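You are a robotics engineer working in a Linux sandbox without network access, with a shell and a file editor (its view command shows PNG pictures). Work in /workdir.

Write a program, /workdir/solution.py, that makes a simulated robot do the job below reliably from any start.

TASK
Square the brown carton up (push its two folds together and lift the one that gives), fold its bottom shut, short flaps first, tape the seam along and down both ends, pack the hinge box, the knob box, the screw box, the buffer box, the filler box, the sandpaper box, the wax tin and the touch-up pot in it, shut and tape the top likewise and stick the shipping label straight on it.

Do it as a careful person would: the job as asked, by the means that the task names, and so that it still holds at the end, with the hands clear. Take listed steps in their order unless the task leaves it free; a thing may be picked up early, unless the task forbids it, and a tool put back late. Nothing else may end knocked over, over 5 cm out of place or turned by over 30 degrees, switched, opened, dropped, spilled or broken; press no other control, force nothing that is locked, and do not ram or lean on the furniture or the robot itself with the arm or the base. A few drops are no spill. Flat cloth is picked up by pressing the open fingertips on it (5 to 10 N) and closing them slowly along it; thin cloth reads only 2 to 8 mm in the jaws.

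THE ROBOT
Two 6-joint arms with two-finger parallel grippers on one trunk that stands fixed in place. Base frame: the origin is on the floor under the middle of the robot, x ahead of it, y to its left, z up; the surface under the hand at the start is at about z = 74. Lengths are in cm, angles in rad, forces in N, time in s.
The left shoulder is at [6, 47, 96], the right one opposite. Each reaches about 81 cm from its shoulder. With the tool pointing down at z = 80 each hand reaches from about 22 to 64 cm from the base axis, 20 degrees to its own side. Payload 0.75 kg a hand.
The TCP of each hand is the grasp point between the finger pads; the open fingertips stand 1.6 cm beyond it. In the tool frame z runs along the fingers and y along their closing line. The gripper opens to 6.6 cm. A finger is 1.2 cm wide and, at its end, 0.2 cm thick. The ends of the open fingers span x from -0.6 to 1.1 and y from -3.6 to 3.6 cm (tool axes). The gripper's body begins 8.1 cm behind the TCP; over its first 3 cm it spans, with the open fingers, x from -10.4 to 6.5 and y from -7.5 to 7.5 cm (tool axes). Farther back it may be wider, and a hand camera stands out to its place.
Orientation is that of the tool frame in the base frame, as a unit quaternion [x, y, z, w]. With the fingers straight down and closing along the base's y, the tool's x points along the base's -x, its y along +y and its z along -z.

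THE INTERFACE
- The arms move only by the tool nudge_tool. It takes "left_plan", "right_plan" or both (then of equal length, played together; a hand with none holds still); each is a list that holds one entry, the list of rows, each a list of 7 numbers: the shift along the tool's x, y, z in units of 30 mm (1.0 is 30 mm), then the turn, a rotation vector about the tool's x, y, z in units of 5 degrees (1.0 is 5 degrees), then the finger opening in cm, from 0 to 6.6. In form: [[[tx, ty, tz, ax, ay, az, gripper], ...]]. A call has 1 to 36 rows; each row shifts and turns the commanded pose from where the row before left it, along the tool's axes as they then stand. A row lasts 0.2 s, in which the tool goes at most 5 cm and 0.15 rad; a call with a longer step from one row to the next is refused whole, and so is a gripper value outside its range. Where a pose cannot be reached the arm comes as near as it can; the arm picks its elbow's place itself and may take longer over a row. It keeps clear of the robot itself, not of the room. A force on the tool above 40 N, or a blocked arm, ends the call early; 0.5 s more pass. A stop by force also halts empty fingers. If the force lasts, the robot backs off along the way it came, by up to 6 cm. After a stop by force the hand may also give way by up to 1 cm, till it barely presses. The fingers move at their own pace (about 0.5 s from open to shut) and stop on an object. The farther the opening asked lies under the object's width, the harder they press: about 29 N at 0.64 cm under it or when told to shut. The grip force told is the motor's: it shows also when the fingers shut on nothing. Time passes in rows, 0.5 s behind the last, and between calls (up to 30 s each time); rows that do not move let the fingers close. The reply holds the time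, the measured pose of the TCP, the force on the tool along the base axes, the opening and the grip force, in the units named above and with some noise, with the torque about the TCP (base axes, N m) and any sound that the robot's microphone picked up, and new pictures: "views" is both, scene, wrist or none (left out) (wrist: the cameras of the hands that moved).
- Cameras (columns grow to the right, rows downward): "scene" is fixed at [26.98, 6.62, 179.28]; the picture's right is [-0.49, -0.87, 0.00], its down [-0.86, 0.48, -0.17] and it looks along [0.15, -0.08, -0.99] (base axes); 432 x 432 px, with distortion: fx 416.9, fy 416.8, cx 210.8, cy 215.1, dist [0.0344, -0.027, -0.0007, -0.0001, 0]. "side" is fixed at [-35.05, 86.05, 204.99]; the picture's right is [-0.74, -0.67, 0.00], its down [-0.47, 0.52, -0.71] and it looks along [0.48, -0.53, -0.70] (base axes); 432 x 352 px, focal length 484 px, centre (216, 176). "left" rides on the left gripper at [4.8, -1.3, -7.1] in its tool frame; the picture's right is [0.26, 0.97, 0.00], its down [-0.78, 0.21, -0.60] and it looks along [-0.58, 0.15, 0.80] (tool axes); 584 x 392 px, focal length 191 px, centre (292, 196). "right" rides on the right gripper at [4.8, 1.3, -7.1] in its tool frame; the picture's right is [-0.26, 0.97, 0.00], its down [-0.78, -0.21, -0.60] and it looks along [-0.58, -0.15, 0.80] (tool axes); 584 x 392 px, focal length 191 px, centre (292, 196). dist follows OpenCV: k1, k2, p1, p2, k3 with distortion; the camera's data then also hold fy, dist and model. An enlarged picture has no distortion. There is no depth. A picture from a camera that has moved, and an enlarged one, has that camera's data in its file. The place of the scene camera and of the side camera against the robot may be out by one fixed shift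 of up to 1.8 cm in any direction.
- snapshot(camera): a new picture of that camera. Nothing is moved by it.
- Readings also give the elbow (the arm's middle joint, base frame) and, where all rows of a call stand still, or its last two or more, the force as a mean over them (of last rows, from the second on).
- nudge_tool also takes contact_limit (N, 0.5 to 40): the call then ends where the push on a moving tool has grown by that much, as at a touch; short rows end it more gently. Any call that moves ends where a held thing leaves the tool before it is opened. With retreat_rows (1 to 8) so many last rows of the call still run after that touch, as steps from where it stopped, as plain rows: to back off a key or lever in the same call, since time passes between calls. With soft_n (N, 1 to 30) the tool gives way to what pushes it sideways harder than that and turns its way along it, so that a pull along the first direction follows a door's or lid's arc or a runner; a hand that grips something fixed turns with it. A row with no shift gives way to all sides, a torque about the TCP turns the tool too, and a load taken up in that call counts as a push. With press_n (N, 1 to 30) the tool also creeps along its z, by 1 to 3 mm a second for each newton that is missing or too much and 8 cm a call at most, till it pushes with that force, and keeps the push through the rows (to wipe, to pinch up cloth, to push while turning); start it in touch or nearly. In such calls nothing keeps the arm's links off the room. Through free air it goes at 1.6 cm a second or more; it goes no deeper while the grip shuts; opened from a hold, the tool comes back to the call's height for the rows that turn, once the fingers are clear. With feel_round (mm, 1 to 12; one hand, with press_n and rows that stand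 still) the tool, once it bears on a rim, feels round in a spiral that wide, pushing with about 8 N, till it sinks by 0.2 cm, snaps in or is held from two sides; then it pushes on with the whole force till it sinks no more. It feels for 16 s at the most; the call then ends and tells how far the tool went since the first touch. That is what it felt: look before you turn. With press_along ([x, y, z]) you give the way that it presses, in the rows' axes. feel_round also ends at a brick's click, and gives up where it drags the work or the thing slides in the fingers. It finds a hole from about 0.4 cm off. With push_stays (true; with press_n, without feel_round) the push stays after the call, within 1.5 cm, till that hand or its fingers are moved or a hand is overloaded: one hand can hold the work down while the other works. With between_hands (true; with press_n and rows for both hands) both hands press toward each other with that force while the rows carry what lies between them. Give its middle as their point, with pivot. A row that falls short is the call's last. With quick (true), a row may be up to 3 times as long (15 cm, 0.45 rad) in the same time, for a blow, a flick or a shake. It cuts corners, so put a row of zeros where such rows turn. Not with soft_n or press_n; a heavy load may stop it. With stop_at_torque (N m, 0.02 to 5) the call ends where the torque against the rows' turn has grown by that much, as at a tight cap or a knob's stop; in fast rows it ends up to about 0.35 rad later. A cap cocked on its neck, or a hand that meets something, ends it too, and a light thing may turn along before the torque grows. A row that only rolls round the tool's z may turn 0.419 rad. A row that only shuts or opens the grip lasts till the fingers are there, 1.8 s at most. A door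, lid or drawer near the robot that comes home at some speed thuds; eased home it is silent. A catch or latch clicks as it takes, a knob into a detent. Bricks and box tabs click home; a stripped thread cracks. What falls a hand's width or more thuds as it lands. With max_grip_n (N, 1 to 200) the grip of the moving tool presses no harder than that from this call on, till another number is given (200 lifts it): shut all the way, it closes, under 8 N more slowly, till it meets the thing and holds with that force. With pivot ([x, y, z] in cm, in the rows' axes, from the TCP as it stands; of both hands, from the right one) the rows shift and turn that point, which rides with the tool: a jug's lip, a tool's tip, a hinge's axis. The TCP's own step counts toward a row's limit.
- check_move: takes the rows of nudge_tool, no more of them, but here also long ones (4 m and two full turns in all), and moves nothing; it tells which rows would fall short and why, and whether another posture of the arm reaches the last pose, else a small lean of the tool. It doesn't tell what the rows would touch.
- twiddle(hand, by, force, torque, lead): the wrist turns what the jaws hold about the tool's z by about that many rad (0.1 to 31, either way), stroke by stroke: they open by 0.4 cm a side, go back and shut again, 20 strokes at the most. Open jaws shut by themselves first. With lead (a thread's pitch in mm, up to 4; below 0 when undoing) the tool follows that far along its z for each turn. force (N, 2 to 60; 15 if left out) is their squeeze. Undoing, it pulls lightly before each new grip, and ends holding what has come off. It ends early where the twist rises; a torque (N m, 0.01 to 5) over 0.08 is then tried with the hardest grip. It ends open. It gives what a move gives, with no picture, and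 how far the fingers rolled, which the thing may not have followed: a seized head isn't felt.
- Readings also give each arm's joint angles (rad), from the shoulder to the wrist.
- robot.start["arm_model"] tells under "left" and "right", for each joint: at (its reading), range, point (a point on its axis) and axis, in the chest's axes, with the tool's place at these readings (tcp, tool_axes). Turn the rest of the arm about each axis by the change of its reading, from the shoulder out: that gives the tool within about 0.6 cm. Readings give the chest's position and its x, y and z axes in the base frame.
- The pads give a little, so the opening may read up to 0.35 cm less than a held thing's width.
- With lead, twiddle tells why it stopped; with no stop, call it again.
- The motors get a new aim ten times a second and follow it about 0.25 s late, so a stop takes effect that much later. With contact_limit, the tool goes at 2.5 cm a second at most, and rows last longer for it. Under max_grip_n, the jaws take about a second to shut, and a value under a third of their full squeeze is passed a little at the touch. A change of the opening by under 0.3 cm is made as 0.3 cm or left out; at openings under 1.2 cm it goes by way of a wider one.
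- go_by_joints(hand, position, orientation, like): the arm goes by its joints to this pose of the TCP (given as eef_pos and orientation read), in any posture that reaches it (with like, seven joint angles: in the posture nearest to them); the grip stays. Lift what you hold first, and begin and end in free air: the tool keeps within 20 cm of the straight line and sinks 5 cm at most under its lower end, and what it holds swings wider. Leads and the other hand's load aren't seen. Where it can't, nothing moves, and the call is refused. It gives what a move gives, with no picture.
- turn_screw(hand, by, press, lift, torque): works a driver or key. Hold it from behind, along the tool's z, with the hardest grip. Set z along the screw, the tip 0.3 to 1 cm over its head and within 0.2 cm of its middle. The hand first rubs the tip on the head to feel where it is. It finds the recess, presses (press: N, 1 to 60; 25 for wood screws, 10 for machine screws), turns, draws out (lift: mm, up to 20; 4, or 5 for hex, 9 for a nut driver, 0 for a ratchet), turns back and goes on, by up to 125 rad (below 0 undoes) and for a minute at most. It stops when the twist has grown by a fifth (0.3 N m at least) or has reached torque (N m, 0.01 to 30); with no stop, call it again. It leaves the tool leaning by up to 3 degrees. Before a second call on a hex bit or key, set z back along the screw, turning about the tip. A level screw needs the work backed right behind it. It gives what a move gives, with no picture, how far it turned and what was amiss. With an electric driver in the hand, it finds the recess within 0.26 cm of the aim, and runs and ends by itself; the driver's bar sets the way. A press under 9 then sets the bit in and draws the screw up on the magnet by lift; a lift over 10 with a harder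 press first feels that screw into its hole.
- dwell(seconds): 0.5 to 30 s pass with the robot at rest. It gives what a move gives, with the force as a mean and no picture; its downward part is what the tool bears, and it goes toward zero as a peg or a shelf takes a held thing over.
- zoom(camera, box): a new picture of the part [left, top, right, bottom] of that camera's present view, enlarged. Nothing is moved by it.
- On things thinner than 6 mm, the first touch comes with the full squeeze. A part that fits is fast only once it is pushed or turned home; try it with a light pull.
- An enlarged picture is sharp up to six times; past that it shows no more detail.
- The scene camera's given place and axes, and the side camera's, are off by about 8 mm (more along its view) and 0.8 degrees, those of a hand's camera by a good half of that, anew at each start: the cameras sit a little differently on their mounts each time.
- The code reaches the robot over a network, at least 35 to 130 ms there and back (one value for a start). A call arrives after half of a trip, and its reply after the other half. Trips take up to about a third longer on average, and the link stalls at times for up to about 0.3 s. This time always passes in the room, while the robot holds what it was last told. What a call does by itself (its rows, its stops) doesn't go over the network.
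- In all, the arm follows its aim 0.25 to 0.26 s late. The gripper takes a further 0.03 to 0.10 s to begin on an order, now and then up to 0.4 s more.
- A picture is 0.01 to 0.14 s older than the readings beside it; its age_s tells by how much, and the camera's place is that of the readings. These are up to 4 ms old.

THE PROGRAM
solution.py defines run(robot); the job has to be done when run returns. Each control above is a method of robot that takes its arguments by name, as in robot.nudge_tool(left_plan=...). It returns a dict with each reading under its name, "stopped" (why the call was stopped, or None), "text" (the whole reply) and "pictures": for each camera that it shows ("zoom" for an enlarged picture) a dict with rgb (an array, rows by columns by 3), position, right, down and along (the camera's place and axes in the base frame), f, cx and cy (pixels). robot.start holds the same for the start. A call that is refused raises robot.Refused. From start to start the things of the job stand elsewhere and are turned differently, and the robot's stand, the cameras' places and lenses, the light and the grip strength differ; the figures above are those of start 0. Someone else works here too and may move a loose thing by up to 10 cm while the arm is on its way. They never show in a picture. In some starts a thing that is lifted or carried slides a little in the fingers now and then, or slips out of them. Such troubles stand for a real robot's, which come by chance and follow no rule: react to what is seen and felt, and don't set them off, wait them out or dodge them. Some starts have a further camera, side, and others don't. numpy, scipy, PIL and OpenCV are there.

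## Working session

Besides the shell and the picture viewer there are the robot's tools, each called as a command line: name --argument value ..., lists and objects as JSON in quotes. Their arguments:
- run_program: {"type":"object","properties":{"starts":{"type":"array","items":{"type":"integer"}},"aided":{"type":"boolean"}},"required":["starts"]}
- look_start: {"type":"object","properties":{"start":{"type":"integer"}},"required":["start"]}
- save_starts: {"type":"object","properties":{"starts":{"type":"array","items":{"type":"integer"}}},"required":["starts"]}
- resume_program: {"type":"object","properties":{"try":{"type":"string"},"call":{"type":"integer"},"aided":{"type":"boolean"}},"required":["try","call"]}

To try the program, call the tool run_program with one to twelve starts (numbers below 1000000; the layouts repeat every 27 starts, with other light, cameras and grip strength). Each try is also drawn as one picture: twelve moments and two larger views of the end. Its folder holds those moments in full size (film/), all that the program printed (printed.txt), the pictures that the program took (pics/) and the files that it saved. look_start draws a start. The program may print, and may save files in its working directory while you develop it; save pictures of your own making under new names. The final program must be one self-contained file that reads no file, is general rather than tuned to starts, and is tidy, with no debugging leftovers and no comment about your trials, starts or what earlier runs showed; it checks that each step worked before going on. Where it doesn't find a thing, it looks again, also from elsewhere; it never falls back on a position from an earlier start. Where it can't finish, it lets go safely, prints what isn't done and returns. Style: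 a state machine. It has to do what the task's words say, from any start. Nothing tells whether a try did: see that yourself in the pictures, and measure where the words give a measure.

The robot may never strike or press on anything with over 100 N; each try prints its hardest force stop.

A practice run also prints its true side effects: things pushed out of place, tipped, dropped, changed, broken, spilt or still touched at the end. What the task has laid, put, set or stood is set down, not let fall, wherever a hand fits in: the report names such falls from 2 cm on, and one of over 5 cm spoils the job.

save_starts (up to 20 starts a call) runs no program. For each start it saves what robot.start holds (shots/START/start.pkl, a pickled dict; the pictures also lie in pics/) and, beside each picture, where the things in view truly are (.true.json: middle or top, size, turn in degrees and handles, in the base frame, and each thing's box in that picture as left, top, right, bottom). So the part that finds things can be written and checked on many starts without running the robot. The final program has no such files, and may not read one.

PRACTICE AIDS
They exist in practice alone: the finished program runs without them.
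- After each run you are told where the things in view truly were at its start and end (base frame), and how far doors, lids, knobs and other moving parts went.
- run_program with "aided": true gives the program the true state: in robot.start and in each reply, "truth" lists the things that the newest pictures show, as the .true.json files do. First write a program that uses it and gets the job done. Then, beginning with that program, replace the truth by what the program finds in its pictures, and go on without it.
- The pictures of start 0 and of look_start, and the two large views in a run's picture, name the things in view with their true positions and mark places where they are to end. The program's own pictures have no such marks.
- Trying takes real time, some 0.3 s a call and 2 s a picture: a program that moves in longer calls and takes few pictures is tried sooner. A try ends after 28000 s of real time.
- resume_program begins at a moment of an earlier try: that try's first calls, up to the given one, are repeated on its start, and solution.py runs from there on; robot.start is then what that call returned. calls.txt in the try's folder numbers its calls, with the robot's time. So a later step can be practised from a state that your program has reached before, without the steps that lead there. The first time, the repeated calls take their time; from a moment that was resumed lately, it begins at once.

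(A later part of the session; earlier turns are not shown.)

```bash
cd /workdir; sed -n 1,420p src/e_job.py
```

```text
# ---------------------------------------------------------------- hands and eyes

FOUND = 0.35


class Worker:
    """Knows what stands where, looks again when needed, and moves the arms clear of it all."""

    def __init__(self, robot):
        self.robot, self.motion = robot, Motion(robot)
        self.arms = self.motion.arms
        self.blank, self.gun, self.label, self.items = Blank(), Gun(), Label(), make_items()
        self.on_bench = [self.blank, self.gun, self.label, *self.items.values()]
        self.fixed, self.packed = [STAND, MAST], {}
        self.carton = self.clutter = None

    def obstacles(self, *without):
        things = [thing for thing in (*self.on_bench, self.carton) if thing is not None and thing not in without]
        blocks = self.fixed + [block for thing in things for block in thing.blocks()]
        if self.carton not in without:
            blocks += [Block.around(name, self.carton.foot @ pose, self.items[name].shapes[0] * vec(0.6, 0.4, 0.7))
                       for name, pose in self.packed.items()]
        return blocks

    def go(self, **options):
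        stopped = self.motion.move(**options)
        if stopped:
            raise Trouble(stopped)

    def push(self, speed=1.0, **options):
        self.go(speed=speed, free=False, **options)

    def jaws(self, **openings):
        if self.motion.jaws(rows=4, **openings):
            self.motion.jaws(rows=3, **openings)

    def travel(self, hand, pose, grip=None, posture=0):
        """Goes to the pose by a free way."""
        arm, other = self.arms[hand], self.arms[LEFT if hand == RIGHT else RIGHT]
        arm.grip = arm.grip if grip is None else grip
        path = route(arm, postures(hand, pose)[0][posture], self.obstacles() + arm_blocks(other) + [BENCH_TOP])
        stopped = self.motion.trace({hand: path}, free=arm.load is None)
        if stopped:
            raise (NoWay if "out of reach" in stopped else Trouble)(stopped)

    def park(self, *hands):
        for hand in hands:
            if self.arms[hand].goal.gap(PARKED[hand])[0] > 1:
                self.travel(hand, PARKED[hand], OPEN)

    def draw_back(self, hand):
        """Takes the hand out of a tight place by the freest short way."""
        arm, obstacles = self.arms[hand], self.obstacles() + [BENCH_TOP]

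        def room(pose):
            q = inverse(hand, pose, arm.q)
            return clearance(arm_points(hand, q, arm.grip, arm.load), obstacles) + min(slack(q), (q[2] - 45) / 4, 0)

        for _ in range(3):
            here = arm.pose
            if room(here) < 2.5:
                ways = [here.ahead(-back) + up * EZ + inward * unit(shoulder(hand) - here.p)
                        for back, up, inward in ((0, 6, 0), (3, 4, 0), (5, 1, 0), (0, 5, 2.5))]
                self.motion.move(**{hand: max(ways, key=lambda pose: room(pose) + room(here.toward(pose, 0.5)))}, speed=1.5, free=False)

    def see(self, *hands):
        """New views of these hands' cameras; follows up loose things that have left their places."""
        views = [View(self.arms[hand], self.robot.snapshot(camera=hand)["pictures"][hand]) for hand in hands]
        for thing in self.on_bench:
            middle = thing.pose @ (thing.mark + patch(-1, 1, -1, 1))
            if any((view.colour_at(middle) == BENCH).mean() > 0.7 for view in views):
                self.search(thing, views, thing.pose.p)
        return views

    def look_at(self, hand, target, eyes):
        other = self.arms[LEFT if hand == RIGHT else RIGHT]
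        merit, pose = vantage(self.arms[hand], target, eyes, self.obstacles() + arm_blocks(other) + [BENCH_TOP])
        if merit < 0:
            return []
        try:
            self.travel(hand, pose, OPEN)
        except NoWay:
            return []
        return self.see(hand)

    def search(self, thing, views, near=None):
        others = [other for other in self.on_bench if other.pose and other not in (thing, self.blank) and thing is not self.blank]
        pose, match = find_thing(views, thing, others, near)
        if match > FOUND:
            thing.pose = pose
        return match > FOUND

    def follow(self, thing, views):
        """Measures the thing anew in these views; tells whether they show it near its place."""
        pose, match = refit(views, thing)
        if match > FOUND + 0.1 and pose.gap(thing.pose)[0] < 2.5:
            thing.pose = pose
            return True
        return self.search(thing, views, thing.pose.p)

    def locate(self, thing, views=()):
        """Finds the thing: in these views, else from above its last place, else all over the bench."""
        views = list(views)
        if views and self.follow(thing, views):
            return
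        free = [hand for hand in SIDE if self.arms[hand].load is None]
        target = thing.pose @ thing.mark
        for hand in sorted(free, key=lambda hand: np.linalg.norm(shoulder(hand) - target)):
            views += self.look_at(hand, target, eyes_above(hand, target, 32))
            self.park(hand)
            if self.follow(thing, views):
                return
        for hand, x, y in product(free, (35, 55), (35, 10, -15)):
            target = vec(x, -y * SIDE[hand], TABLE)
            views += self.look_at(hand, target, eyes_above(hand, target, 34))
            if y == -15:
                self.park(hand)
        if not self.search(thing, views):
            raise Trouble(f"the {thing.name} is nowhere to be seen")

    def view_carton(self, hands, leans):
        target = self.carton.points().mean(axis=0)
        views = []
        for hand, lean in product(hands, leans):
            home = heading(shoulder(hand) - target)
            views += self.look_at(hand, target, [target + rz(home + aside) @ ry(lean) @ EZ * distance
                                                 for aside in (-25, 0, 25) for distance in (34, 38)])
        return views

    def measure_carton(self, *guesses, hands=tuple(SIDE), loose=(12, 12, 12, 12)):
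        """Looks at the carton, which should be about like one of the guesses."""
        self.carton = guesses[0]
        views = self.view_carton(hands, (28, 52))
        found, match = fit_carton(views, guesses, loose)
        if match < 0.68:
            views += self.view_carton(hands, (40, 65))
            found, match = fit_carton(views, [near for guess in guesses for near in guess.around()], loose)
        if match < 0.58:
            raise Trouble("the carton does not look as it should")
        self.carton = found
        return views

    def holds(self, hand, least, most):
        return least < self.arms[hand].opening < most


class Taping:
    """Leads the gun's roller over the carton and presses the tape on centimetre by centimetre. It leaves the roll
    audibly, a length of 2 cm at a time, and only where the roller presses on the seam."""

    def __init__(self, worker, hanging):
        self.worker, self.top, self.hanging, self.heard = worker, worker.carton.top, hanging, worker.motion.heard
        self.skew = plan_skew(self.top, hanging)
        self.aside, self.deeper, self.trim = 0.0, 0.0, 0.4 * EZ
        self.lengths, self.silent, self.misses, self.broken = 0, 2, 0, False

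    def tool(self, point, lean):
        return gun_at(self.top, point + self.aside * EX + self.trim, lean, self.skew) @ self.hanging

    def lead(self, *way, speed=1.4):
        """Moves the roller through steps of point and lean."""
        self.heard.clear()
        self.worker.push(right=[self.tool(vec(*point), lean) for point, lean in way], speed=speed, spin=5)

    def correct(self, point, share):
        """Trims the commands by this share of what the roller is off the point."""
        roller = self.top.inv() @ self.worker.arms[RIGHT].pose @ self.hanging.inv() @ ROLLER
        self.trim = np.clip(self.trim + share * (point + self.aside * EX - roller), -2.2, 2.2)

    def press(self, stretch, cm):
        """Presses the roller on so far along the stretch; tells whether a length came off the roll."""
        part = cm / np.linalg.norm(stretch.last - stretch.first)
        point, lean = stretch.first + (stretch.last - stretch.first) * part, np.interp(part, np.linspace(0, 1, len(stretch.leans)), stretch.leans)
        eased, pressed = point + 0.3 * stretch.normal, point - stretch.normal * stretch.depth * (1 + self.deeper)
        self.lead((eased, lean), (eased, lean), (pressed, lean), speed=1.5)
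        self.correct(point, 0.5 * (stretch.normal == 0))
        if self.heard["snap"]:
            self.broken |= 1 < self.lengths < FAR_END.lengths
            self.lengths *= self.lengths > 1
        self.lengths += bool(self.heard["rip"])
        self.silent = 0 if self.heard["rip"] else self.silent + 1
        return self.silent == 0

    def seek(self, stretch, cm):
        """Presses harder and to both sides till the tape sticks."""
        aside, deeper = self.aside, self.deeper
        for shift, more in ((0, 0.4), (1.1, 0.3), (-1.1, 0.3), (2, 0.3)):
            self.aside, self.deeper = aside + shift, max(deeper, more)
            if self.press(stretch, cm):
                self.misses = 0
                return True
        self.aside, self.deeper, self.silent, self.misses = aside, deeper, 0, self.misses + 1
        if self.misses > 2 and stretch is not FAR_END:
            raise Trouble("the tape does not stick")
        return False

    def lay(self, stretch, halfway=None):
        """Tapes the stretch, going back where a length is overdue; returns how many lengths it has laid there."""
        length, cm, before, self.deeper = round(np.linalg.norm(stretch.last - stretch.first)), 0, self.lengths, 0
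        self.lead((stretch.first + 1.2 * stretch.normal, stretch.leans[0]))
        self.correct(stretch.first + 1.2 * stretch.normal, 0.7)
        while cm <= length:
            if halfway and cm > length / 2:
                halfway = halfway()
            if not self.press(stretch, cm) and self.silent > 2:
                back = max(cm - 1, 0)
                cm = back if self.seek(stretch, back) else cm
            cm += 1
        if self.lengths < stretch.lengths and self.silent:
            self.seek(stretch, length + 0.4)
        return self.lengths - before

    def tear_off(self):
        """Tips the blade onto the tape till it parts."""
        for lean in (50, 43, 36, 29, 22):
            self.lead(((0.5, 12.4, -2.8), lean), speed=0.8)
            if self.heard["snap"]:
                return


# ---------------------------------------------------------------- the job

STEPS = ("squaring the carton", "shutting the bottom", "taping the bottom", "turning the carton over",
         "packing", "shutting the top", "taping the top", "labelling")


class Job(Worker):
    """The state machine: each state is a method that does one step, checks it and names the next state."""

    def __init__(self, robot):
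        super().__init__(robot)
        self.work = self.packing = self.gun_home = self.taken = self.label_style = None
        self.filled, self.moved, self.lost, self.passes, self.balked = set(), set(), [], Counter(), Counter()
        self.undone = list(STEPS)

    def step(self, name):
        return name.format("top" if self.carton.stance == UPRIGHT else "bottom")

    def tick(self, name):
        self.undone = [step for step in self.undone if step != self.step(name)]

    def untick(self, name):
        self.undone = [step for step in STEPS if step in self.undone or step == self.step(name)]

    def survey(self):
        """Calibrates the arms by their cameras and finds everything on the bench."""
        views = []
        for rise, aside in ((0, 0), (4, 10), (8, -10)):
            for poses in SURVEY:
                goals = {hand: postures(hand, Pose(pose.p + rise * EZ, rz(aside * SIDE[hand]) @ pose.R))[0][0]
                         for hand, pose in zip(SIDE, poses)}
                self.motion.swing(**goals, views="wrist")
                views += [View(arm, self.motion.reply["pictures"][hand]) for hand, arm in self.arms.items()]
            calibration = Calibration(views)
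            missing = [thing.name for thing in self.on_bench if not self.search(thing, views)]
            if calibration.agreeing > 300 and not missing:
                calibration.lower(np.median([seeming_rise(views, item) for item in self.items.values()]))
                missing = [thing.name for thing in self.on_bench if not self.follow(thing, views)]
                if not missing:
                    break
        else:
            raise Trouble("the cameras do not show " + (", ".join(missing) or "enough"))
        self.clutter = Clutter(views, self.on_bench)
        self.fixed.append(self.clutter)
        self.choose_workplace()
        return "clear"

    def choose_workplace(self):
        """The carton is taped and packed where both arms reach best, as far as the bench's edge allows."""
        edge = 35 - self.clutter.margin(np.array([(35, -6, TABLE)]))[0]
        ahead = np.clip(edge - 23.5, 0, 3)
        self.work, self.packing = on_table(35.3 + ahead, -9, 56), on_table(33 + ahead, -5, 8)
        self.gun_home = self.gun.pose

    def clear(self):
        """Sets aside the goods that are in the way and slides the flat carton to where there is room to square it."""
        busy = needed_room(self.work, self.packing)
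        goods = [item for item in self.items.values() if clearance(busy, item.blocks()) > 0.9]
        plan = plan_squaring(self.blank.pose, 0, self.obstacles(self.blank, *self.items.values()), goods, True)[1]
        self.make_room(plan.room())
        if plan.blank.gap(self.blank.pose)[0] < 1.5:
            return "open_up"
        hand, (first, last) = plan_sliding(self.blank.pose, plan.blank, self.obstacles(self.blank))
        self.park(LEFT if hand == RIGHT else RIGHT)
        self.travel(hand, first + 7 * EZ, 5)
        self.push(**{hand: [first + 2.5 * EZ, first, last, last + 3 * EZ]})
        self.blank.pose = plan.blank
        self.go(**{hand: last + 16 * EZ})
        self.locate(self.blank, self.see(hand))
        return "clear"

    def make_room(self, *more):
        busy = np.vstack([needed_room(self.work, self.packing), *more])
        for _ in range(10):
            blocking = [item for item in self.items.values() if item in self.on_bench and clearance(busy, item.blocks()) < 0.9]
            if not blocking:
                return
            self.set_aside(blocking, *more)

    def set_aside(self, items, *busy):
        """Moves the one of these items that is best to take to a free place."""
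        busy = np.vstack([needed_room(self.work, self.packing), *busy, self.gun_home @ patch(-22, 12, -12, 9),
                          self.label.pose @ patch(-20, 0, -7, 7)])
        if self.blank in self.on_bench:
            busy = np.vstack([busy, self.blank.pose @ patch(-16, 16, FOLD_C - 8, FOLD_A + 4)])
        plans = [(plan_setting_aside(item, busy, self.clutter, self.obstacles(item)), item) for item in items]
        (_, pick, place), item = max(plans, key=lambda plan: plan[0][0])
        if pick is None:
            self.drag(items)
        elif self.pick(item, *pick):
            self.put_down(item, pick.hand, place @ item_grip(item, pick.pitch), place)
            return item

    def drag(self, items):
        """Draws one of these items, which no hand can take where they stand, into the open."""
        plans = [(*plan_dragging(item, self.obstacles(item)), item) for item in items]
        merit, hand, way, item = max(plans, key=lambda plan: plan[0])
        if merit < 0:
            raise Trouble(f"the {item.name} is out of reach")
        planned = item.pose
        self.park(LEFT if hand == RIGHT else RIGHT)
        self.travel(hand, way[0], 2)
        self.motion.settle(hand)
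        self.locate(item, self.see(hand))
        if item.pose.gap(planned)[0] < 1.5 and self.arms[hand].goal.gap(way[0])[0] < 1:
            above, first, last = (pose + (item.pose.p - planned.p) for pose in way)
            self.push(**{hand: [first + 2 * EZ, first, last, last + 2 * EZ]}, speed=0.8)
            item.pose += last.p - first.p
            self.go(**{hand: above + (last.p - first.p)}, speed=2)
            self.locate(item, self.see(hand))

    def pick(self, item, hand, pitch, yaw, lean):
        """Takes the item up; tells False if it is not where the plan had it."""
        arm, grip, planned = self.arms[hand], item_grip(item, pitch, yaw, lean), item.pose
        self.park(LEFT if hand == RIGHT else RIGHT)
        self.travel(hand, item.pose @ grip + HOVER * EZ, wide_for(item, 2.2 + abs(wrap(yaw, 90)) / 20 * (not item.round)))
        self.motion.settle(hand)
        self.locate(item, self.see(hand))
        if item.round:
            item.pose = Pose(item.pose.p, planned.R)
        cm, degrees = item.pose.gap(planned)
        if cm > 1.5 or degrees > 10 or arm.goal.gap(planned @ grip + HOVER * EZ)[0] > 1:
            return False
        grasp = item.pose @ grip
        self.go(**{hand: [grasp + 4.5 * EZ, grasp]}, speed=1.3)
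        self.motion.settle(hand, tries=1)
        self.jaws(**{hand: 0})
        if not self.holds(hand, item.width - 0.9, max(item.width, item.length if item.length < 6 else 0) + 0.6):
            raise Trouble(f"the fingers missed the {item.name}")
        self.on_bench.remove(item)
        self.taken = item, hand, grasp
        arm.load = item_grip(item, pitch).inv() @ item.shapes[0]
        self.push(**{hand: grasp + HOVER * EZ}, speed=1.5)
        return True

    def lower(self, hand, release):
        """Goes down to the release, or till the load stands, as it may have slid in the fingers."""
        self.push(**{hand: release + 3 * EZ}, speed=1.5)
        self.motion.move(**{hand: release}, speed=0.5, free=False, contact_limit=22)

    def let_go(self, item, hand, spare):
        if not self.holds(hand, item.width - 1.2, OPEN):
            raise Trouble(f"the {item.name} slipped out")
        self.arms[hand].load = self.taken = None
        self.jaws(**{hand: wide_for(item, spare)})

    def put_down(self, item, hand, release, place):
        self.travel(hand, release + HOVER * EZ)
        self.motion.settle(hand)
        self.lower(hand, release + 0.1 * EZ)
        self.let_go(item, hand, 2.2)
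        item.pose = place
        self.on_bench.append(item)
        self.push(**{hand: release + HOVER * EZ}, speed=2)
        self.locate(item, self.see(hand))

    def meet_folds(self, plan):
        self.travel(RIGHT, plan.lead_way()[0], 0)
        self.travel(LEFT, plan.stop_way()[0], 0)
        self.motion.settle(LEFT, RIGHT)

    def feel_bench(self, poses):
        """Lowers the fingertips at these poses till the bench holds them back; returns their heights."""
        self.push(**{hand: pose + 2 * EZ for hand, pose in poses.items()}, speed=1.5)
        sinking = dict(poses)
        for depth in (0.1, 0.4, 0.7):
            self.push(**{hand: pose + -depth * EZ for hand, pose in sinking.items()}, speed=0.5)
            sinking = {hand: pose for hand, pose in sinking.items()
                       if self.arms[hand].force[2] + 30 * (self.arms[hand].pose.p - self.arms[hand].goal.p)[2] < 24}
            if not sinking:
                break
        return {hand: self.arms[hand].tip[2] for hand in poses}

    def open_up(self):
        """Pushes the flat carton's two folds together and lifts the right one, which gives."""
        planned = self.blank.pose
        plan = plan_squaring(planned, 0, self.obstacles(self.blank))[1]
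        self.meet_folds(plan)
        self.locate(self.blank, self.see(LEFT, RIGHT))
        if max(self.blank.pose.gap(planned)[0] - 1.5, self.blank.pose.gap(planned)[1] - 4) > 0:
            return "clear"
        plan.blank = self.blank.pose
        beside = {LEFT: plan.stop_way()[1], RIGHT: plan.lead_way()[1]}
        bench = self.feel_bench(beside)
        for lower, higher in ((0, 0), (0, 0.12), (0.1, -0.1), (-0.1, 0.05), (0.15, 0.2)):
            if self.gives(plan, {LEFT: bench[LEFT] + plan.CREASES[LEFT] - lower, RIGHT: bench[RIGHT] + plan.CREASES[RIGHT] + higher}):
                self.on_bench.remove(self.blank)
                return self.bend(plan, 30)
        self.push(**{hand: pose + 7 * EZ for hand, pose in beside.items()}, speed=2)
        raise Trouble("the flat carton does not give")

    def gives(self, plan, heights):
        """Squeezes the folds with the fingertips at these heights and lifts; lets go again unless the folds come closer."""
        left, right = self.arms.values()
        plan.heights = {hand: height - TABLE for hand, height in heights.items()}
        for out in (1.3, 0.9, 0.6, 0.3, 0):
            self.push(left=plan.stop(0, out), right=plan.lead(0, out))
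            for hand, arm in self.arms.items():
```

```bash
cd /workdir; sed -n 420,900p src/e_job.py
```

```text
            for hand, arm in self.arms.items():
                plan.heights[hand] += 0.7 * (heights[hand] - arm.tip[2]) * (out < 1)
        plan.squeeze = force = 0
        while force < 19 and plan.squeeze < 1.8:
            plan.squeeze = min(plan.squeeze + np.clip((22 - force) / 22, 0.2, 0.7), 2)
            self.push(left=plan.stop(0), right=plan.lead(0), speed=0.5)
            force = self.squeeze()
        flat, angles = np.linalg.norm(left.tip - right.tip), np.r_[1:9, 9:31:3]
        if flat > FOLD_A - FOLD_C - 1.2 and force > 8:
            self.push(left=list(map(plan.stop, angles)), right=list(map(plan.lead, angles)), speed=1.5)
            if np.linalg.norm(left.tip - right.tip) < flat - 0.8:
                return True
            self.push(left=list(map(plan.stop, angles[::-2])), right=list(map(plan.lead, angles[::-2])), speed=2)
        self.push(left=plan.stop(0, 1.6), right=plan.lead(0, 1.6))
        return False

    def square(self):
        """Pushes the folds of a carton that gapes already further together."""
        angle = 87 - self.carton.shear
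        blank = self.carton.foot @ Pose((0, 2 * WIDE * sind(self.carton.shear), 0))
        plan = plan_squaring(blank, angle, self.obstacles(self.carton, *self.items.values()), self.items.values())[1]
        self.make_room(plan.room())
        self.meet_folds(plan)
        plan.heights[LEFT] += self.feel_bench({LEFT: plan.stop_way()[1]})[LEFT] - TABLE
        self.push(left=plan.stop(angle, 1.3), right=plan.lead_way()[1], speed=1.5)
        self.push(left=plan.stop(angle), right=plan.lead(angle), speed=0.6)
        return self.bend(plan, angle)

    def bend(self, plan, angle):
        """Leads the fold so far past square that the carton stays square. Once the left hand has made way, only
        the right one's push from above keeps the carton from sliding; without that push the fold is let down again."""
        left, right = self.arms.values()
        angles = np.linspace(angle, plan.STOPPED, 18)
        self.carton = plan.carton(85, plan.LAST)
        self.push(left=list(map(plan.stop, angles)), right=list(map(plan.lead, angles)), speed=1.5)
        while plan.start and plan.lower < 1.5 and not self.bears_down(RIGHT):
            plan.lower += 0.5
            self.push(right=plan.lead(plan.STOPPED))
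        if not self.bears_down(RIGHT):
            plan.reached, self.carton = plan.STOPPED, plan.carton(35, plan.LAST)
            self.push(right=[*map(plan.lead, np.linspace(plan.STOPPED, 35, 10)), plan.lead(28, 2)], speed=2)
            self.push(left=left.goal + plan.blank.R @ vec(0, 3, 9), right=right.goal.ahead(-9), speed=2)
            return "assess"
        self.push(left=[left.goal + plan.blank.R @ way for way in (vec(0, 1, 2), vec(0, 4, 9))], speed=2)
        self.park(LEFT)
        self.push(right=list(map(plan.lead, np.linspace(plan.STOPPED, plan.LAST, 14))), speed=1.5)
        self.robot.dwell(seconds=7)
        plan.reached = plan.LAST
        self.push(right=[*map(plan.lead, np.linspace(plan.LAST, 84, 12)), plan.lead(84).ahead(-7)], speed=1.5)
        return "assess"

    def bears_down(self, hand):
        return (self.arms[hand].pose.p - self.arms[hand].goal.p)[2] > 0.55

    def likely_cartons(self):
        """How the carton may lie or stand, given what is done."""
        last = self.carton
        if "taping the bottom" in self.undone and last.stance == LYING:
            return [last.sheared(shear) for shear in (last.shear, 10, 45, 80)]
        if "turning the carton over" in self.undone and "taping the bottom" not in self.undone:
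            return [last, Carton(BOTTOM_UP, *last.values[:3], 0, 90, 90, 90, 90), Carton(UPRIGHT, *last.values[:3])]
        standing = [last, *(last.folded(short, short, long, long) for short, long in ((0, 0), (88, 0), (88, 50), (88, 88)))]
        if "shutting the bottom" in self.undone:
            return standing + [Carton(LYING, *last.values[:2], yaw) for yaw in (0, 45)]
        return standing

    def assess(self):
        """Looks how the carton lies or stands and picks the step that comes next."""
        self.measure_carton(*self.likely_cartons())
        carton, angle = self.carton, 90 - self.carton.shear
        if carton.stance == LYING:
            if angle > 76:
                self.tick("squaring the carton")
                return "stand"
            if angle > 13:
                return "square"
            self.blank.pose, self.carton = carton.foot @ Pose((0, 2 * WIDE * cosd(angle), 0)), None
            self.on_bench.append(self.blank)
            return "clear"
        if carton.stance == BOTTOM_UP and "taping the bottom" not in self.undone:
            return "turn_over"
        if carton.stance == UPRIGHT:
            self.tick("turning the carton over")
            if "packing" in self.undone:
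                return "pack"
            if "taping the top" not in self.undone:
                return "take_label" if self.label_style is None else "press_label"
        return self.next_fold()

    def next_fold(self):
        flaps, (cm, degrees) = self.carton.flaps, self.carton.foot.gap(self.work @ Pose(R=rz(-2.5)))
        if max(flaps[2:]) < 25 and (min(flaps[:2]) < 45 or cm > 2.5 or degrees > 5):
            return "fold_short"
        if min(flaps[2:]) < 33:
            return "fold_long"
        self.tick("shutting the {}")
        return "fetch_gun"

    def stand(self):
        """Stands the carton bottom up."""
        self.make_room()
        self.park(RIGHT)
        plan = plan_standing(self.carton, self.work, self.obstacles(self.carton))[1]
        near, grasp = plan.approach()
        self.travel(LEFT, near, 4)
        self.motion.settle(LEFT)
        self.go(left=grasp, speed=1.5)
        self.jaws(left=0)
        self.carton = plan.goal
        carry = plan.carry()
        self.push(left=carry[0], speed=1.5)
        self.push(left=carry[1:], speed=2, spin=5)
        self.push(left=[plan.goal.top @ plan.held, plan.goal.top @ plan.pinch + -0.2 * EZ])
        self.jaws(left=3)
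        self.push(left=self.arms[LEFT].goal.ahead(-6), speed=2)
        self.measure_carton(Carton(BOTTOM_UP, *plan.goal.values[:3], plan.carton.shear))
        return self.next_fold()

    def fold_short(self):
        """Folds both short flaps far in and, holding by them, moves the carton to where it is taped."""
        carton = self.carton
        for hand in SIDE:
            self.travel(hand, short_pusher(carton, hand, -3, 15), 6.4)
        self.go(**{hand: short_pusher(carton, hand, -2.5, 6) for hand in SIDE})
        self.push(**{hand: [short_pusher(carton, hand, *step, squared=ramp(k, 0, 6) * (hand == RIGHT))
                            for k, step in enumerate(SHORT_ARC)] for hand in SIDE})
        for arm in self.arms.values():
            arm.grip = 4.5
        self.push(**{hand: short_pusher(carton, hand, 2.6, -4.3, 4.5, hand == RIGHT) for hand in SIDE})
        self.jaws(left=0, right=0)
        stance, first = carton.stance, carton.top
        self.carton = goal = Carton(stance, *self.work.p[:2], heading(self.work.R[:, 0]), 0, 85, 85, 0, 0)
        lift = 0.8 * EZ * (stance == BOTTOM_UP)
        tops = [first.toward(goal.top, part) + lift * (part < 1) for part in np.linspace(0.1, 1, 10)]
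        self.push(**{hand: [top @ first.inv() @ arm.goal for top in tops] for hand, arm in self.arms.items()}, spin=3)
        self.robot.dwell(seconds=15 if stance == UPRIGHT else 4)
        self.jaws(left=5, right=5)
        self.push(**{hand: [arm.goal + 4 * EZ, arm.goal + goal.top.R @ vec(0, -3 * SIDE[hand], 15)]
                     for hand, arm in self.arms.items()}, speed=2)
        self.measure_carton(goal, goal.folded(20, 85, 0, 0), goal.folded(85, 20, 0, 0))
        return self.next_fold()

    def fold_long(self):
        """Creases both long flaps over the short ones."""
        top = self.carton.top
        first = dict(zip((RIGHT, LEFT), np.clip(self.carton.flaps[2:], -15, 40)))
        for hand in SIDE:
            self.travel(hand, long_pusher(top, hand, first[hand], 3, shift=(0, -9 * SIDE[hand], 5)), 6.4)
        self.go(**{hand: long_pusher(top, hand, first[hand], 1.5) for hand in SIDE})
        self.push(**{hand: [long_pusher(top, hand, angle) for angle in np.linspace(first[hand], 95, 8)] for hand in SIDE}, speed=1.2)
        self.robot.dwell(seconds=10)
        self.push(**{hand: [*(long_pusher(top, hand, angle) for angle in (75, 60, 45)),
                            long_pusher(top, hand, 40, 1, shift=(0, -7 * SIDE[hand], 5))] for hand in SIDE}, speed=2)
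        self.measure_carton(self.carton.folded(88, 88, 50, 50), loose=(0, 0, 12, 12))
        return self.next_fold()

    def fetch_gun(self):
        """Takes the tape gun by its handle, lightly at first, so that it swings till it hangs against the hand."""
        arm, planned = self.arms[RIGHT], self.gun.pose
        grip = plan_gun_grip(planned, self.gun_home, self.obstacles(self.gun))
        self.travel(RIGHT, planned @ grip + 13 * EZ, 5)
        self.locate(self.gun, self.see(RIGHT))
        if max(self.gun.pose.gap(planned)[0] - 2, self.gun.pose.gap(planned)[1] - 8) > 0:
            return "fetch_gun"
        grasp = self.gun.pose @ grip
        self.travel(RIGHT, grasp + 6 * EZ, 5)
        self.motion.settle(RIGHT)
        self.go(right=grasp, speed=1.2)
        self.motion.jaws(rows=7, right=0, max_grip_n=14)
        if not self.holds(RIGHT, 1.6, 3):
            raise Trouble("the fingers missed the tape gun")
        self.on_bench.remove(self.gun)
        self.taken = self.gun, RIGHT, self.gun_home @ grip
        arm.load = GUN_HANGING.inv() @ GUN
        self.push(right=[grasp + self.gun.pose.R @ vec(-4, 0, up) for up in (12, 18)], speed=1.2)
        self.motion.jaws(rows=4, right=0, max_grip_n=200)
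        return "tape"

    def measure_gun(self):
        """Shows the gun to the left camera; returns the tool's pose in the gun's frame, or None if it hangs awry."""
        top, arm = self.carton.top, self.arms[RIGHT]
        self.travel(RIGHT, gun_at(top, vec(0, -9, 9), 5) @ GUN_HANGING)
        self.motion.settle(RIGHT)
        target = arm.pose @ GUN_HANGING.inv() @ ((ROLL + ROLLER) / 2)
        views = []
        for x in (-8, 1):
            views += self.look_at(LEFT, target, [target + top.R @ vec(x, y, z) for y in (25, 28) for z in (2, 8)])
        hanging, match = fit_hanging_gun(views, self.gun, arm.pose, GUN_HANGING)
        return hanging if match > 0.55 and hanging.gap(GUN_HANGING)[1] < 8 else None

    def tape(self):
        """Rolls the tape up one end wall, along the seam and down the other, and tears it off on the blade."""
        top, left, hanging = self.carton.top, self.arms[LEFT], self.measure_gun()
        if hanging is None:
            return "return_gun"
        gun = Taping(self, hanging)
        self.travel(LEFT, seam_holder(top, 10), OPEN)
        self.push(left=seam_holder(top, -1.8))
        self.travel(RIGHT, gun.tool(vec(0, -16.5, 0), -20))
        near = gun.lay(NEAR_END)
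        gun.lead(((0, -14.8, -0.5), -18), ((0, -14.5, 3.3), -10))

        def make_way():
            self.go(left=[left.goal + 5 * EZ, left.goal + top.R @ vec(3.5, 2, 7), long_pusher(top, LEFT, 90, 3, 3)])
            self.push(left=long_pusher(top, LEFT, 90, -2.8, 3))

        gun.lay(SEAM, make_way)
        gun.lead(((0.8, 11.5, 2.8), 22), ((1, 14.8, 2.5), 50))
        far = gun.lay(FAR_END)
        self.passes[self.carton.stance] += 1
        if near and far and not gun.broken and gun.lengths >= FAR_END.lengths - self.passes[self.carton.stance]:
            self.tick("taping the {}")
        self.carton = self.carton.folded(90, 90, 90, 90)
        gun.tear_off()
        gun.lead(((0, 16, -3.5), 25), ((0, 16, 4), 20))
        self.push(left=[left.goal + 5 * EZ, left.goal + vec(-3, 16, 14)], right=[gun.tool(vec(0, 8, 6), 10)], speed=3)
        return "return_gun"

    def return_gun(self):
        """Lays the gun back; it turns level again as it comes down."""
        self.park(LEFT)
        grasp = self.taken[2]
        self.travel(RIGHT, grasp + 17 * EZ)
        self.push(right=[grasp + 11.5 * EZ, grasp])
        self.arms[RIGHT].load = self.taken = None
        self.jaws(right=5)
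        self.gun.pose = self.gun_home
        self.on_bench.append(self.gun)
        self.push(right=grasp + 13 * EZ, speed=2.5)
        self.locate(self.gun, self.see(RIGHT))
        return "check_seam"

    def check_seam(self):
        self.measure_carton(self.carton.folded(90, 90, 88, 88), self.carton.folded(90, 90, 50, 50), loose=(0, 0, 12, 12))
        if min(self.carton.flaps[2:]) < 62:
            self.untick("taping the {}")
        if self.step("taping the {}") in self.undone:
            return self.next_fold()
        self.carton = self.carton.folded(90, 90, 90, 90)
        return "turn_over" if self.carton.stance == BOTTOM_UP else "take_label"

    def turn_over(self):
        """Squeezes the carton between both hands, turns it upright and sets it down for packing."""
        self.make_room()
        left, right = self.arms.values()
        bottom, goal, middle, out = self.carton.top @ Pose(R=ry(180)), self.packing, Pose((0, 0, 6.5)), -0.9

        def carry(*steps, **options):
            nonlocal out
            way = [squeezers(pose, out, *style) for pose, *style in steps]
            self.push(**{hand: [poses[hand] for poses in way] for hand in SIDE}, **options)
            strain = np.linalg.norm(left.tip - right.tip) - np.linalg.norm(left.goal.ahead(TIP).p - right.goal.ahead(TIP).p)
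            out += np.clip((self.squeeze() - 18) / 60 + (strain - 2.1) / 4, -0.4, 0.4)

        for hand, pose in squeezers(bottom, 4, 1).items():
            self.travel(hand, pose + 8 * EZ, 5)
        self.go(**squeezers(bottom, 1.8, 1))
        self.motion.settle(LEFT, RIGHT)
        for _ in range(2):
            carry((bottom, 1), speed=0.8)
        lifted = bottom @ middle + 1.8 * EZ
        swung = Pose((*goal.p[:2], lifted.p[2]), goal.R @ ry(180))
        high = Pose((*goal.p[:2], TABLE + 20), swung.R)
        carry((lifted @ middle.inv(), 1))
        for parts in np.linspace(0.1, 1, 10).reshape(2, -1):
            carry(*[(lifted.toward(swung, part) @ middle.inv(), 1 - part) for part in parts], speed=1.5, spin=5)
        carry((high @ middle.inv(),), speed=1.5)
        self.carton = Carton(UPRIGHT, *goal.p[:2], heading(goal.R[:, 0]))
        for angles in np.arange(10, 181, 10).reshape(2, -1):
            carry(*[(high @ Pose(R=ry(angle)) @ middle.inv(),) for angle in angles], speed=3)
        carry((goal + 6.5 * EZ,), speed=1.5)
        for parts in np.linspace(1 / 6, 1, 6).reshape(2, -1):
            carry(*[(goal + (6.5 - 4.5 * part) * EZ, 0, part) for part in parts], speed=1.5, spin=4)
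        sag = (left.pose.p - left.goal.p + right.pose.p - right.goal.p) / 2
        carry((goal + (0.3 * EZ - sag), 0, 1), speed=0.8)
        self.push(**squeezers(goal, 1.8, 0, 1), speed=0.8)
        self.go(**squeezers(goal + 12 * EZ, 7, 0, 1))
        self.measure_carton(self.carton)
        self.tick("turning the carton over")
        return "pack"

    def squeeze(self):
        left, right = self.arms.values()
        return (left.force - right.force) @ unit(left.tip - right.tip) / 2

    def free_places(self, item):
        """The slots left for the item, each with its place in the carton; the last flat item goes on the hinge box."""
        for slot in SLOTS[item.name]:
            if slot == ON_TOP and len(self.packed) == len(self.items) - 1 and slot not in self.filled:
                x, y, _ = np.clip(self.packed["hinge box"].p, (2, -1.5, 0), (4.2, 1.5, 0))
                yield slot, (x - 0.5, y, FLOOR + self.items["hinge box"].height)
            elif slot != ON_TOP and slot not in self.filled:
                yield slot, (slot[0], slot[1] * (11.1 - item.length / 2), FLOOR)

    def pack(self):
        """Packs the next item that can be taken well: the flat ones go under the short flaps, the tall ones between."""
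        waiting = [self.items[name] for name in SLOTS if name not in self.packed]
        if not waiting:
            self.tick("packing")
            self.measure_carton(self.carton)
            return "fold_short"
        plans = []
        for item in waiting:
            obstacles, places = self.obstacles(item), list(self.free_places(item))
            picks = places and pick_options(item, obstacles)
            for slot, place in places:
                merit, pick, style = plan_packing(item, picks, self.carton.foot, place, obstacles)
                plans.append((merit - 2 * self.balked[item.name, slot], pick, style, item, slot, place))
            if any(plan[0] > 2.5 for plan in plans):
                break
        merit, pick, style, item, slot, place = max(plans, key=lambda plan: plan[0])
        fresh = {plan[3] for plan in plans} - self.moved
        if merit < 0.5 and fresh or pick is None:
            self.moved.add(self.set_aside(fresh or waiting))
        elif self.pick(item, *pick):
            self.balked[item.name, slot] += 1
            self.stow(item, pick, place, style)
            self.filled.add(slot)
            self.check_stowed(item, pick.hand)
        return "pack"

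    def stow(self, item, pick, place, style):
        hand, foot = pick.hand, self.carton.foot
        over, inside, release = way_into(foot, hand, place, in_slot(foot, item, place, *style) @ item_grip(item, pick.pitch))
        self.travel(hand, over)
        self.push(**{hand: inside}, speed=2)
        if self.arms[hand].pose.gap(self.arms[hand].goal)[0] > 1.6:
            self.push(**{hand: over}, speed=2)
            raise Trouble(f"the {item.name} does not go in")
        self.motion.settle(hand)
        self.lower(hand, release + 0.3 * EZ)
        self.let_go(item, hand, 1.2)
        item.pose = foot @ Pose(place, rz(90))
        self.packed[item.name] = foot.inv() @ item.pose
        self.push(**{hand: [inside, over]}, speed=2)

    def check_stowed(self, item, hand):
        """Looks where the item has come to stand; if that is far from its place, the carton may have shifted."""
        pose, match = refit(self.see(hand), item)
        if match < FOUND or pose.gap(item.pose)[0] > 1.8:
            self.measure_carton(self.carton)
        if match > FOUND:
            self.packed[item.name] = self.carton.foot.inv() @ pose

    def take_label(self):
        """Pinches the label's free end and lifts it off the feeder."""
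        self.park(LEFT)
        target = self.label.pose @ self.label.mark
        self.locate(self.label, self.look_at(RIGHT, target, eyes_above(RIGHT, target, 20)))
        feeder = self.label.blocks()[:1]
        swing, pitch, facing = plan_label(self.label.pose, self.carton.top, self.obstacles(self.label, self.carton) + feeder,
                                          self.carton.blocks())[1]
        sheet = self.label.pose + FEEDER_HIGH * EZ
        pinch, back = label_tool(sheet, swing, pitch), sheet.R @ rz(swing) @ -EX
        self.travel(RIGHT, pinch + 3.5 * back + 6 * EZ, 2.5, 1)
        self.go(right=pinch + 3.5 * back, speed=2)
        self.motion.settle(RIGHT)
        self.go(right=pinch, speed=1)
        self.jaws(right=0)
        self.push(right=pinch + 1.5 * EZ, speed=0.6)
        self.push(right=[pinch + back + 5 * EZ, pinch + 4 * back + 12 * EZ], speed=1.2)
        self.on_bench.remove(self.label)
        self.fixed += feeder
        self.label_style = swing, facing
        return "lay_label"

    def lay_label(self):
        """Lowers the label's drooping far end onto the top, lays the rest after it and draws the fingers off."""
        swing, facing = self.label_style

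        def tool(*step):
            return label_tool(label_place(self.carton.top, facing), swing, *step)

        self.arms[RIGHT].load = label_tool(Pose(), swing, 0).inv() @ patch(-LABEL_LONG, LABEL_LONG, -LABEL_WIDE, LABEL_WIDE)
        self.travel(RIGHT, tool(*LABEL_OVER), posture=1)
        self.arms[RIGHT].load = None
        self.motion.settle(RIGHT)
        self.see(RIGHT)
        self.push(right=[tool(*step) for step in LABEL_WAY[:2]], speed=1.2)
        self.push(right=[tool(*step) for step in LABEL_WAY[2:]], speed=0.6, spin=3)
        self.arms[RIGHT].grip = 1.4
        self.motion.move(right=[tool(25, 1.1)] * 3, free=False)
        self.push(right=tool(*LABEL_OFF[0]), speed=0.5)
        self.push(right=[tool(*step) for step in LABEL_OFF[1:]], speed=1.5)
        return "press_label"

    def press_label(self):
        """Presses the label down from end to end and looks that it lies straight."""
        top = self.carton.top
        sheet = self.find_laid_label()
        self.park(LEFT)
        dabs = [sheet @ tip_at((x, 0, 0), axes(-EZ, sheet.R.T @ top.R @ -EX)) for x in (4, 0, -4)]
        self.travel(RIGHT, dabs[0] + 5 * EZ, 2.6)
        for dab in dabs:
            self.go(right=dab + 1.5 * EZ, speed=2)
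            self.push(right=[dab + -1.1 * EZ] * 3, speed=0.8)
            self.push(right=dab + 1.5 * EZ)
        self.go(right=dabs[-1] + 8 * EZ)
        if abs(wrap(heading((top.inv() @ self.find_laid_label()).R[:, 1]), 90)) > 10:
            raise Trouble("the label lies askew")
        self.tick("labelling")
        return "finish"

    def find_laid_label(self):
        laid, target = Label(), self.carton.top @ vec(3, 0, 0)
        laid.pose = label_place(self.carton.top, 1) + -FEEDER_HIGH * EZ
        pose, match = refit(self.look_at(LEFT, target, eyes_above(LEFT, target, 26)), laid)
        if match < FOUND:
            self.on_bench.append(self.label)
            self.label_style = None
            raise Trouble("the label is not on the carton")
        return pose + FEEDER_HIGH * EZ

    def finish(self):
        self.park(RIGHT, LEFT)
        return "done"

    def holder(self):
        """The hand that holds something, if any; notes a thing that has slipped out as lost."""
        if self.taken:
            thing, hand, _ = self.taken
            if self.holds(hand, 1.2, OPEN):
                return hand
            thing.pose = on_table(*self.arms[hand].tip[:2], thing.yaw)
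            self.arms[hand].load = self.taken = None
            self.on_bench.append(thing)
            self.lost.append(thing)
        return None

    def unhand(self):
        """Lays back what a hand still holds and takes both hands clear."""
        holder = self.holder()
        free = [hand for hand in SIDE if hand != holder]
        self.jaws(**{hand: np.clip(round(self.arms[hand].opening + 1.2, 1), 3, OPEN) for hand in free}, max_grip_n=200)
        for hand in SIDE:
            self.draw_back(hand)
        self.park(*free)
        if self.holder():
            thing, holder, grasp = self.taken
            if thing is self.gun:
                self.return_gun()
            else:
                self.put_down(thing, holder, grasp, thing.pose)
        self.park(*SIDE)

    def recover(self):
        """After trouble: frees the hands and finds out anew where things are."""
        if self.clutter is None:
            return "survey"
        self.unhand()
        while self.lost:
            self.locate(self.lost[0])
            self.lost.pop(0)
        if self.carton is not None:
            return "assess"
        self.locate(self.blank)
        return "clear"

    def give_up(self):
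        """Lets go safely."""
        if self.clutter is not None:
            self.unhand()
        return "done"


MOST_VISITS = {"survey": 2, "clear": 12, "pack": 40, "assess": 16, "recover": 14, "fold_short": 8, "give_up": 3}


def run(robot):
    job, state, visits = Job(robot), "survey", Counter()
    while state != "done":
        visits[state] += 1
        if visits[state] > MOST_VISITS.get(state, 6):
            state = "done" if state == "give_up" else "give_up"
            continue
        try:
            state = getattr(job, state)()
        except (Trouble, robot.Refused) as trouble:
            print(f"{state}: {trouble}")
            state = state if state == "give_up" else "recover"
    print("Not done: " + ", ".join(job.undone) if job.undone else "The carton is packed, sealed and labelled.")
```

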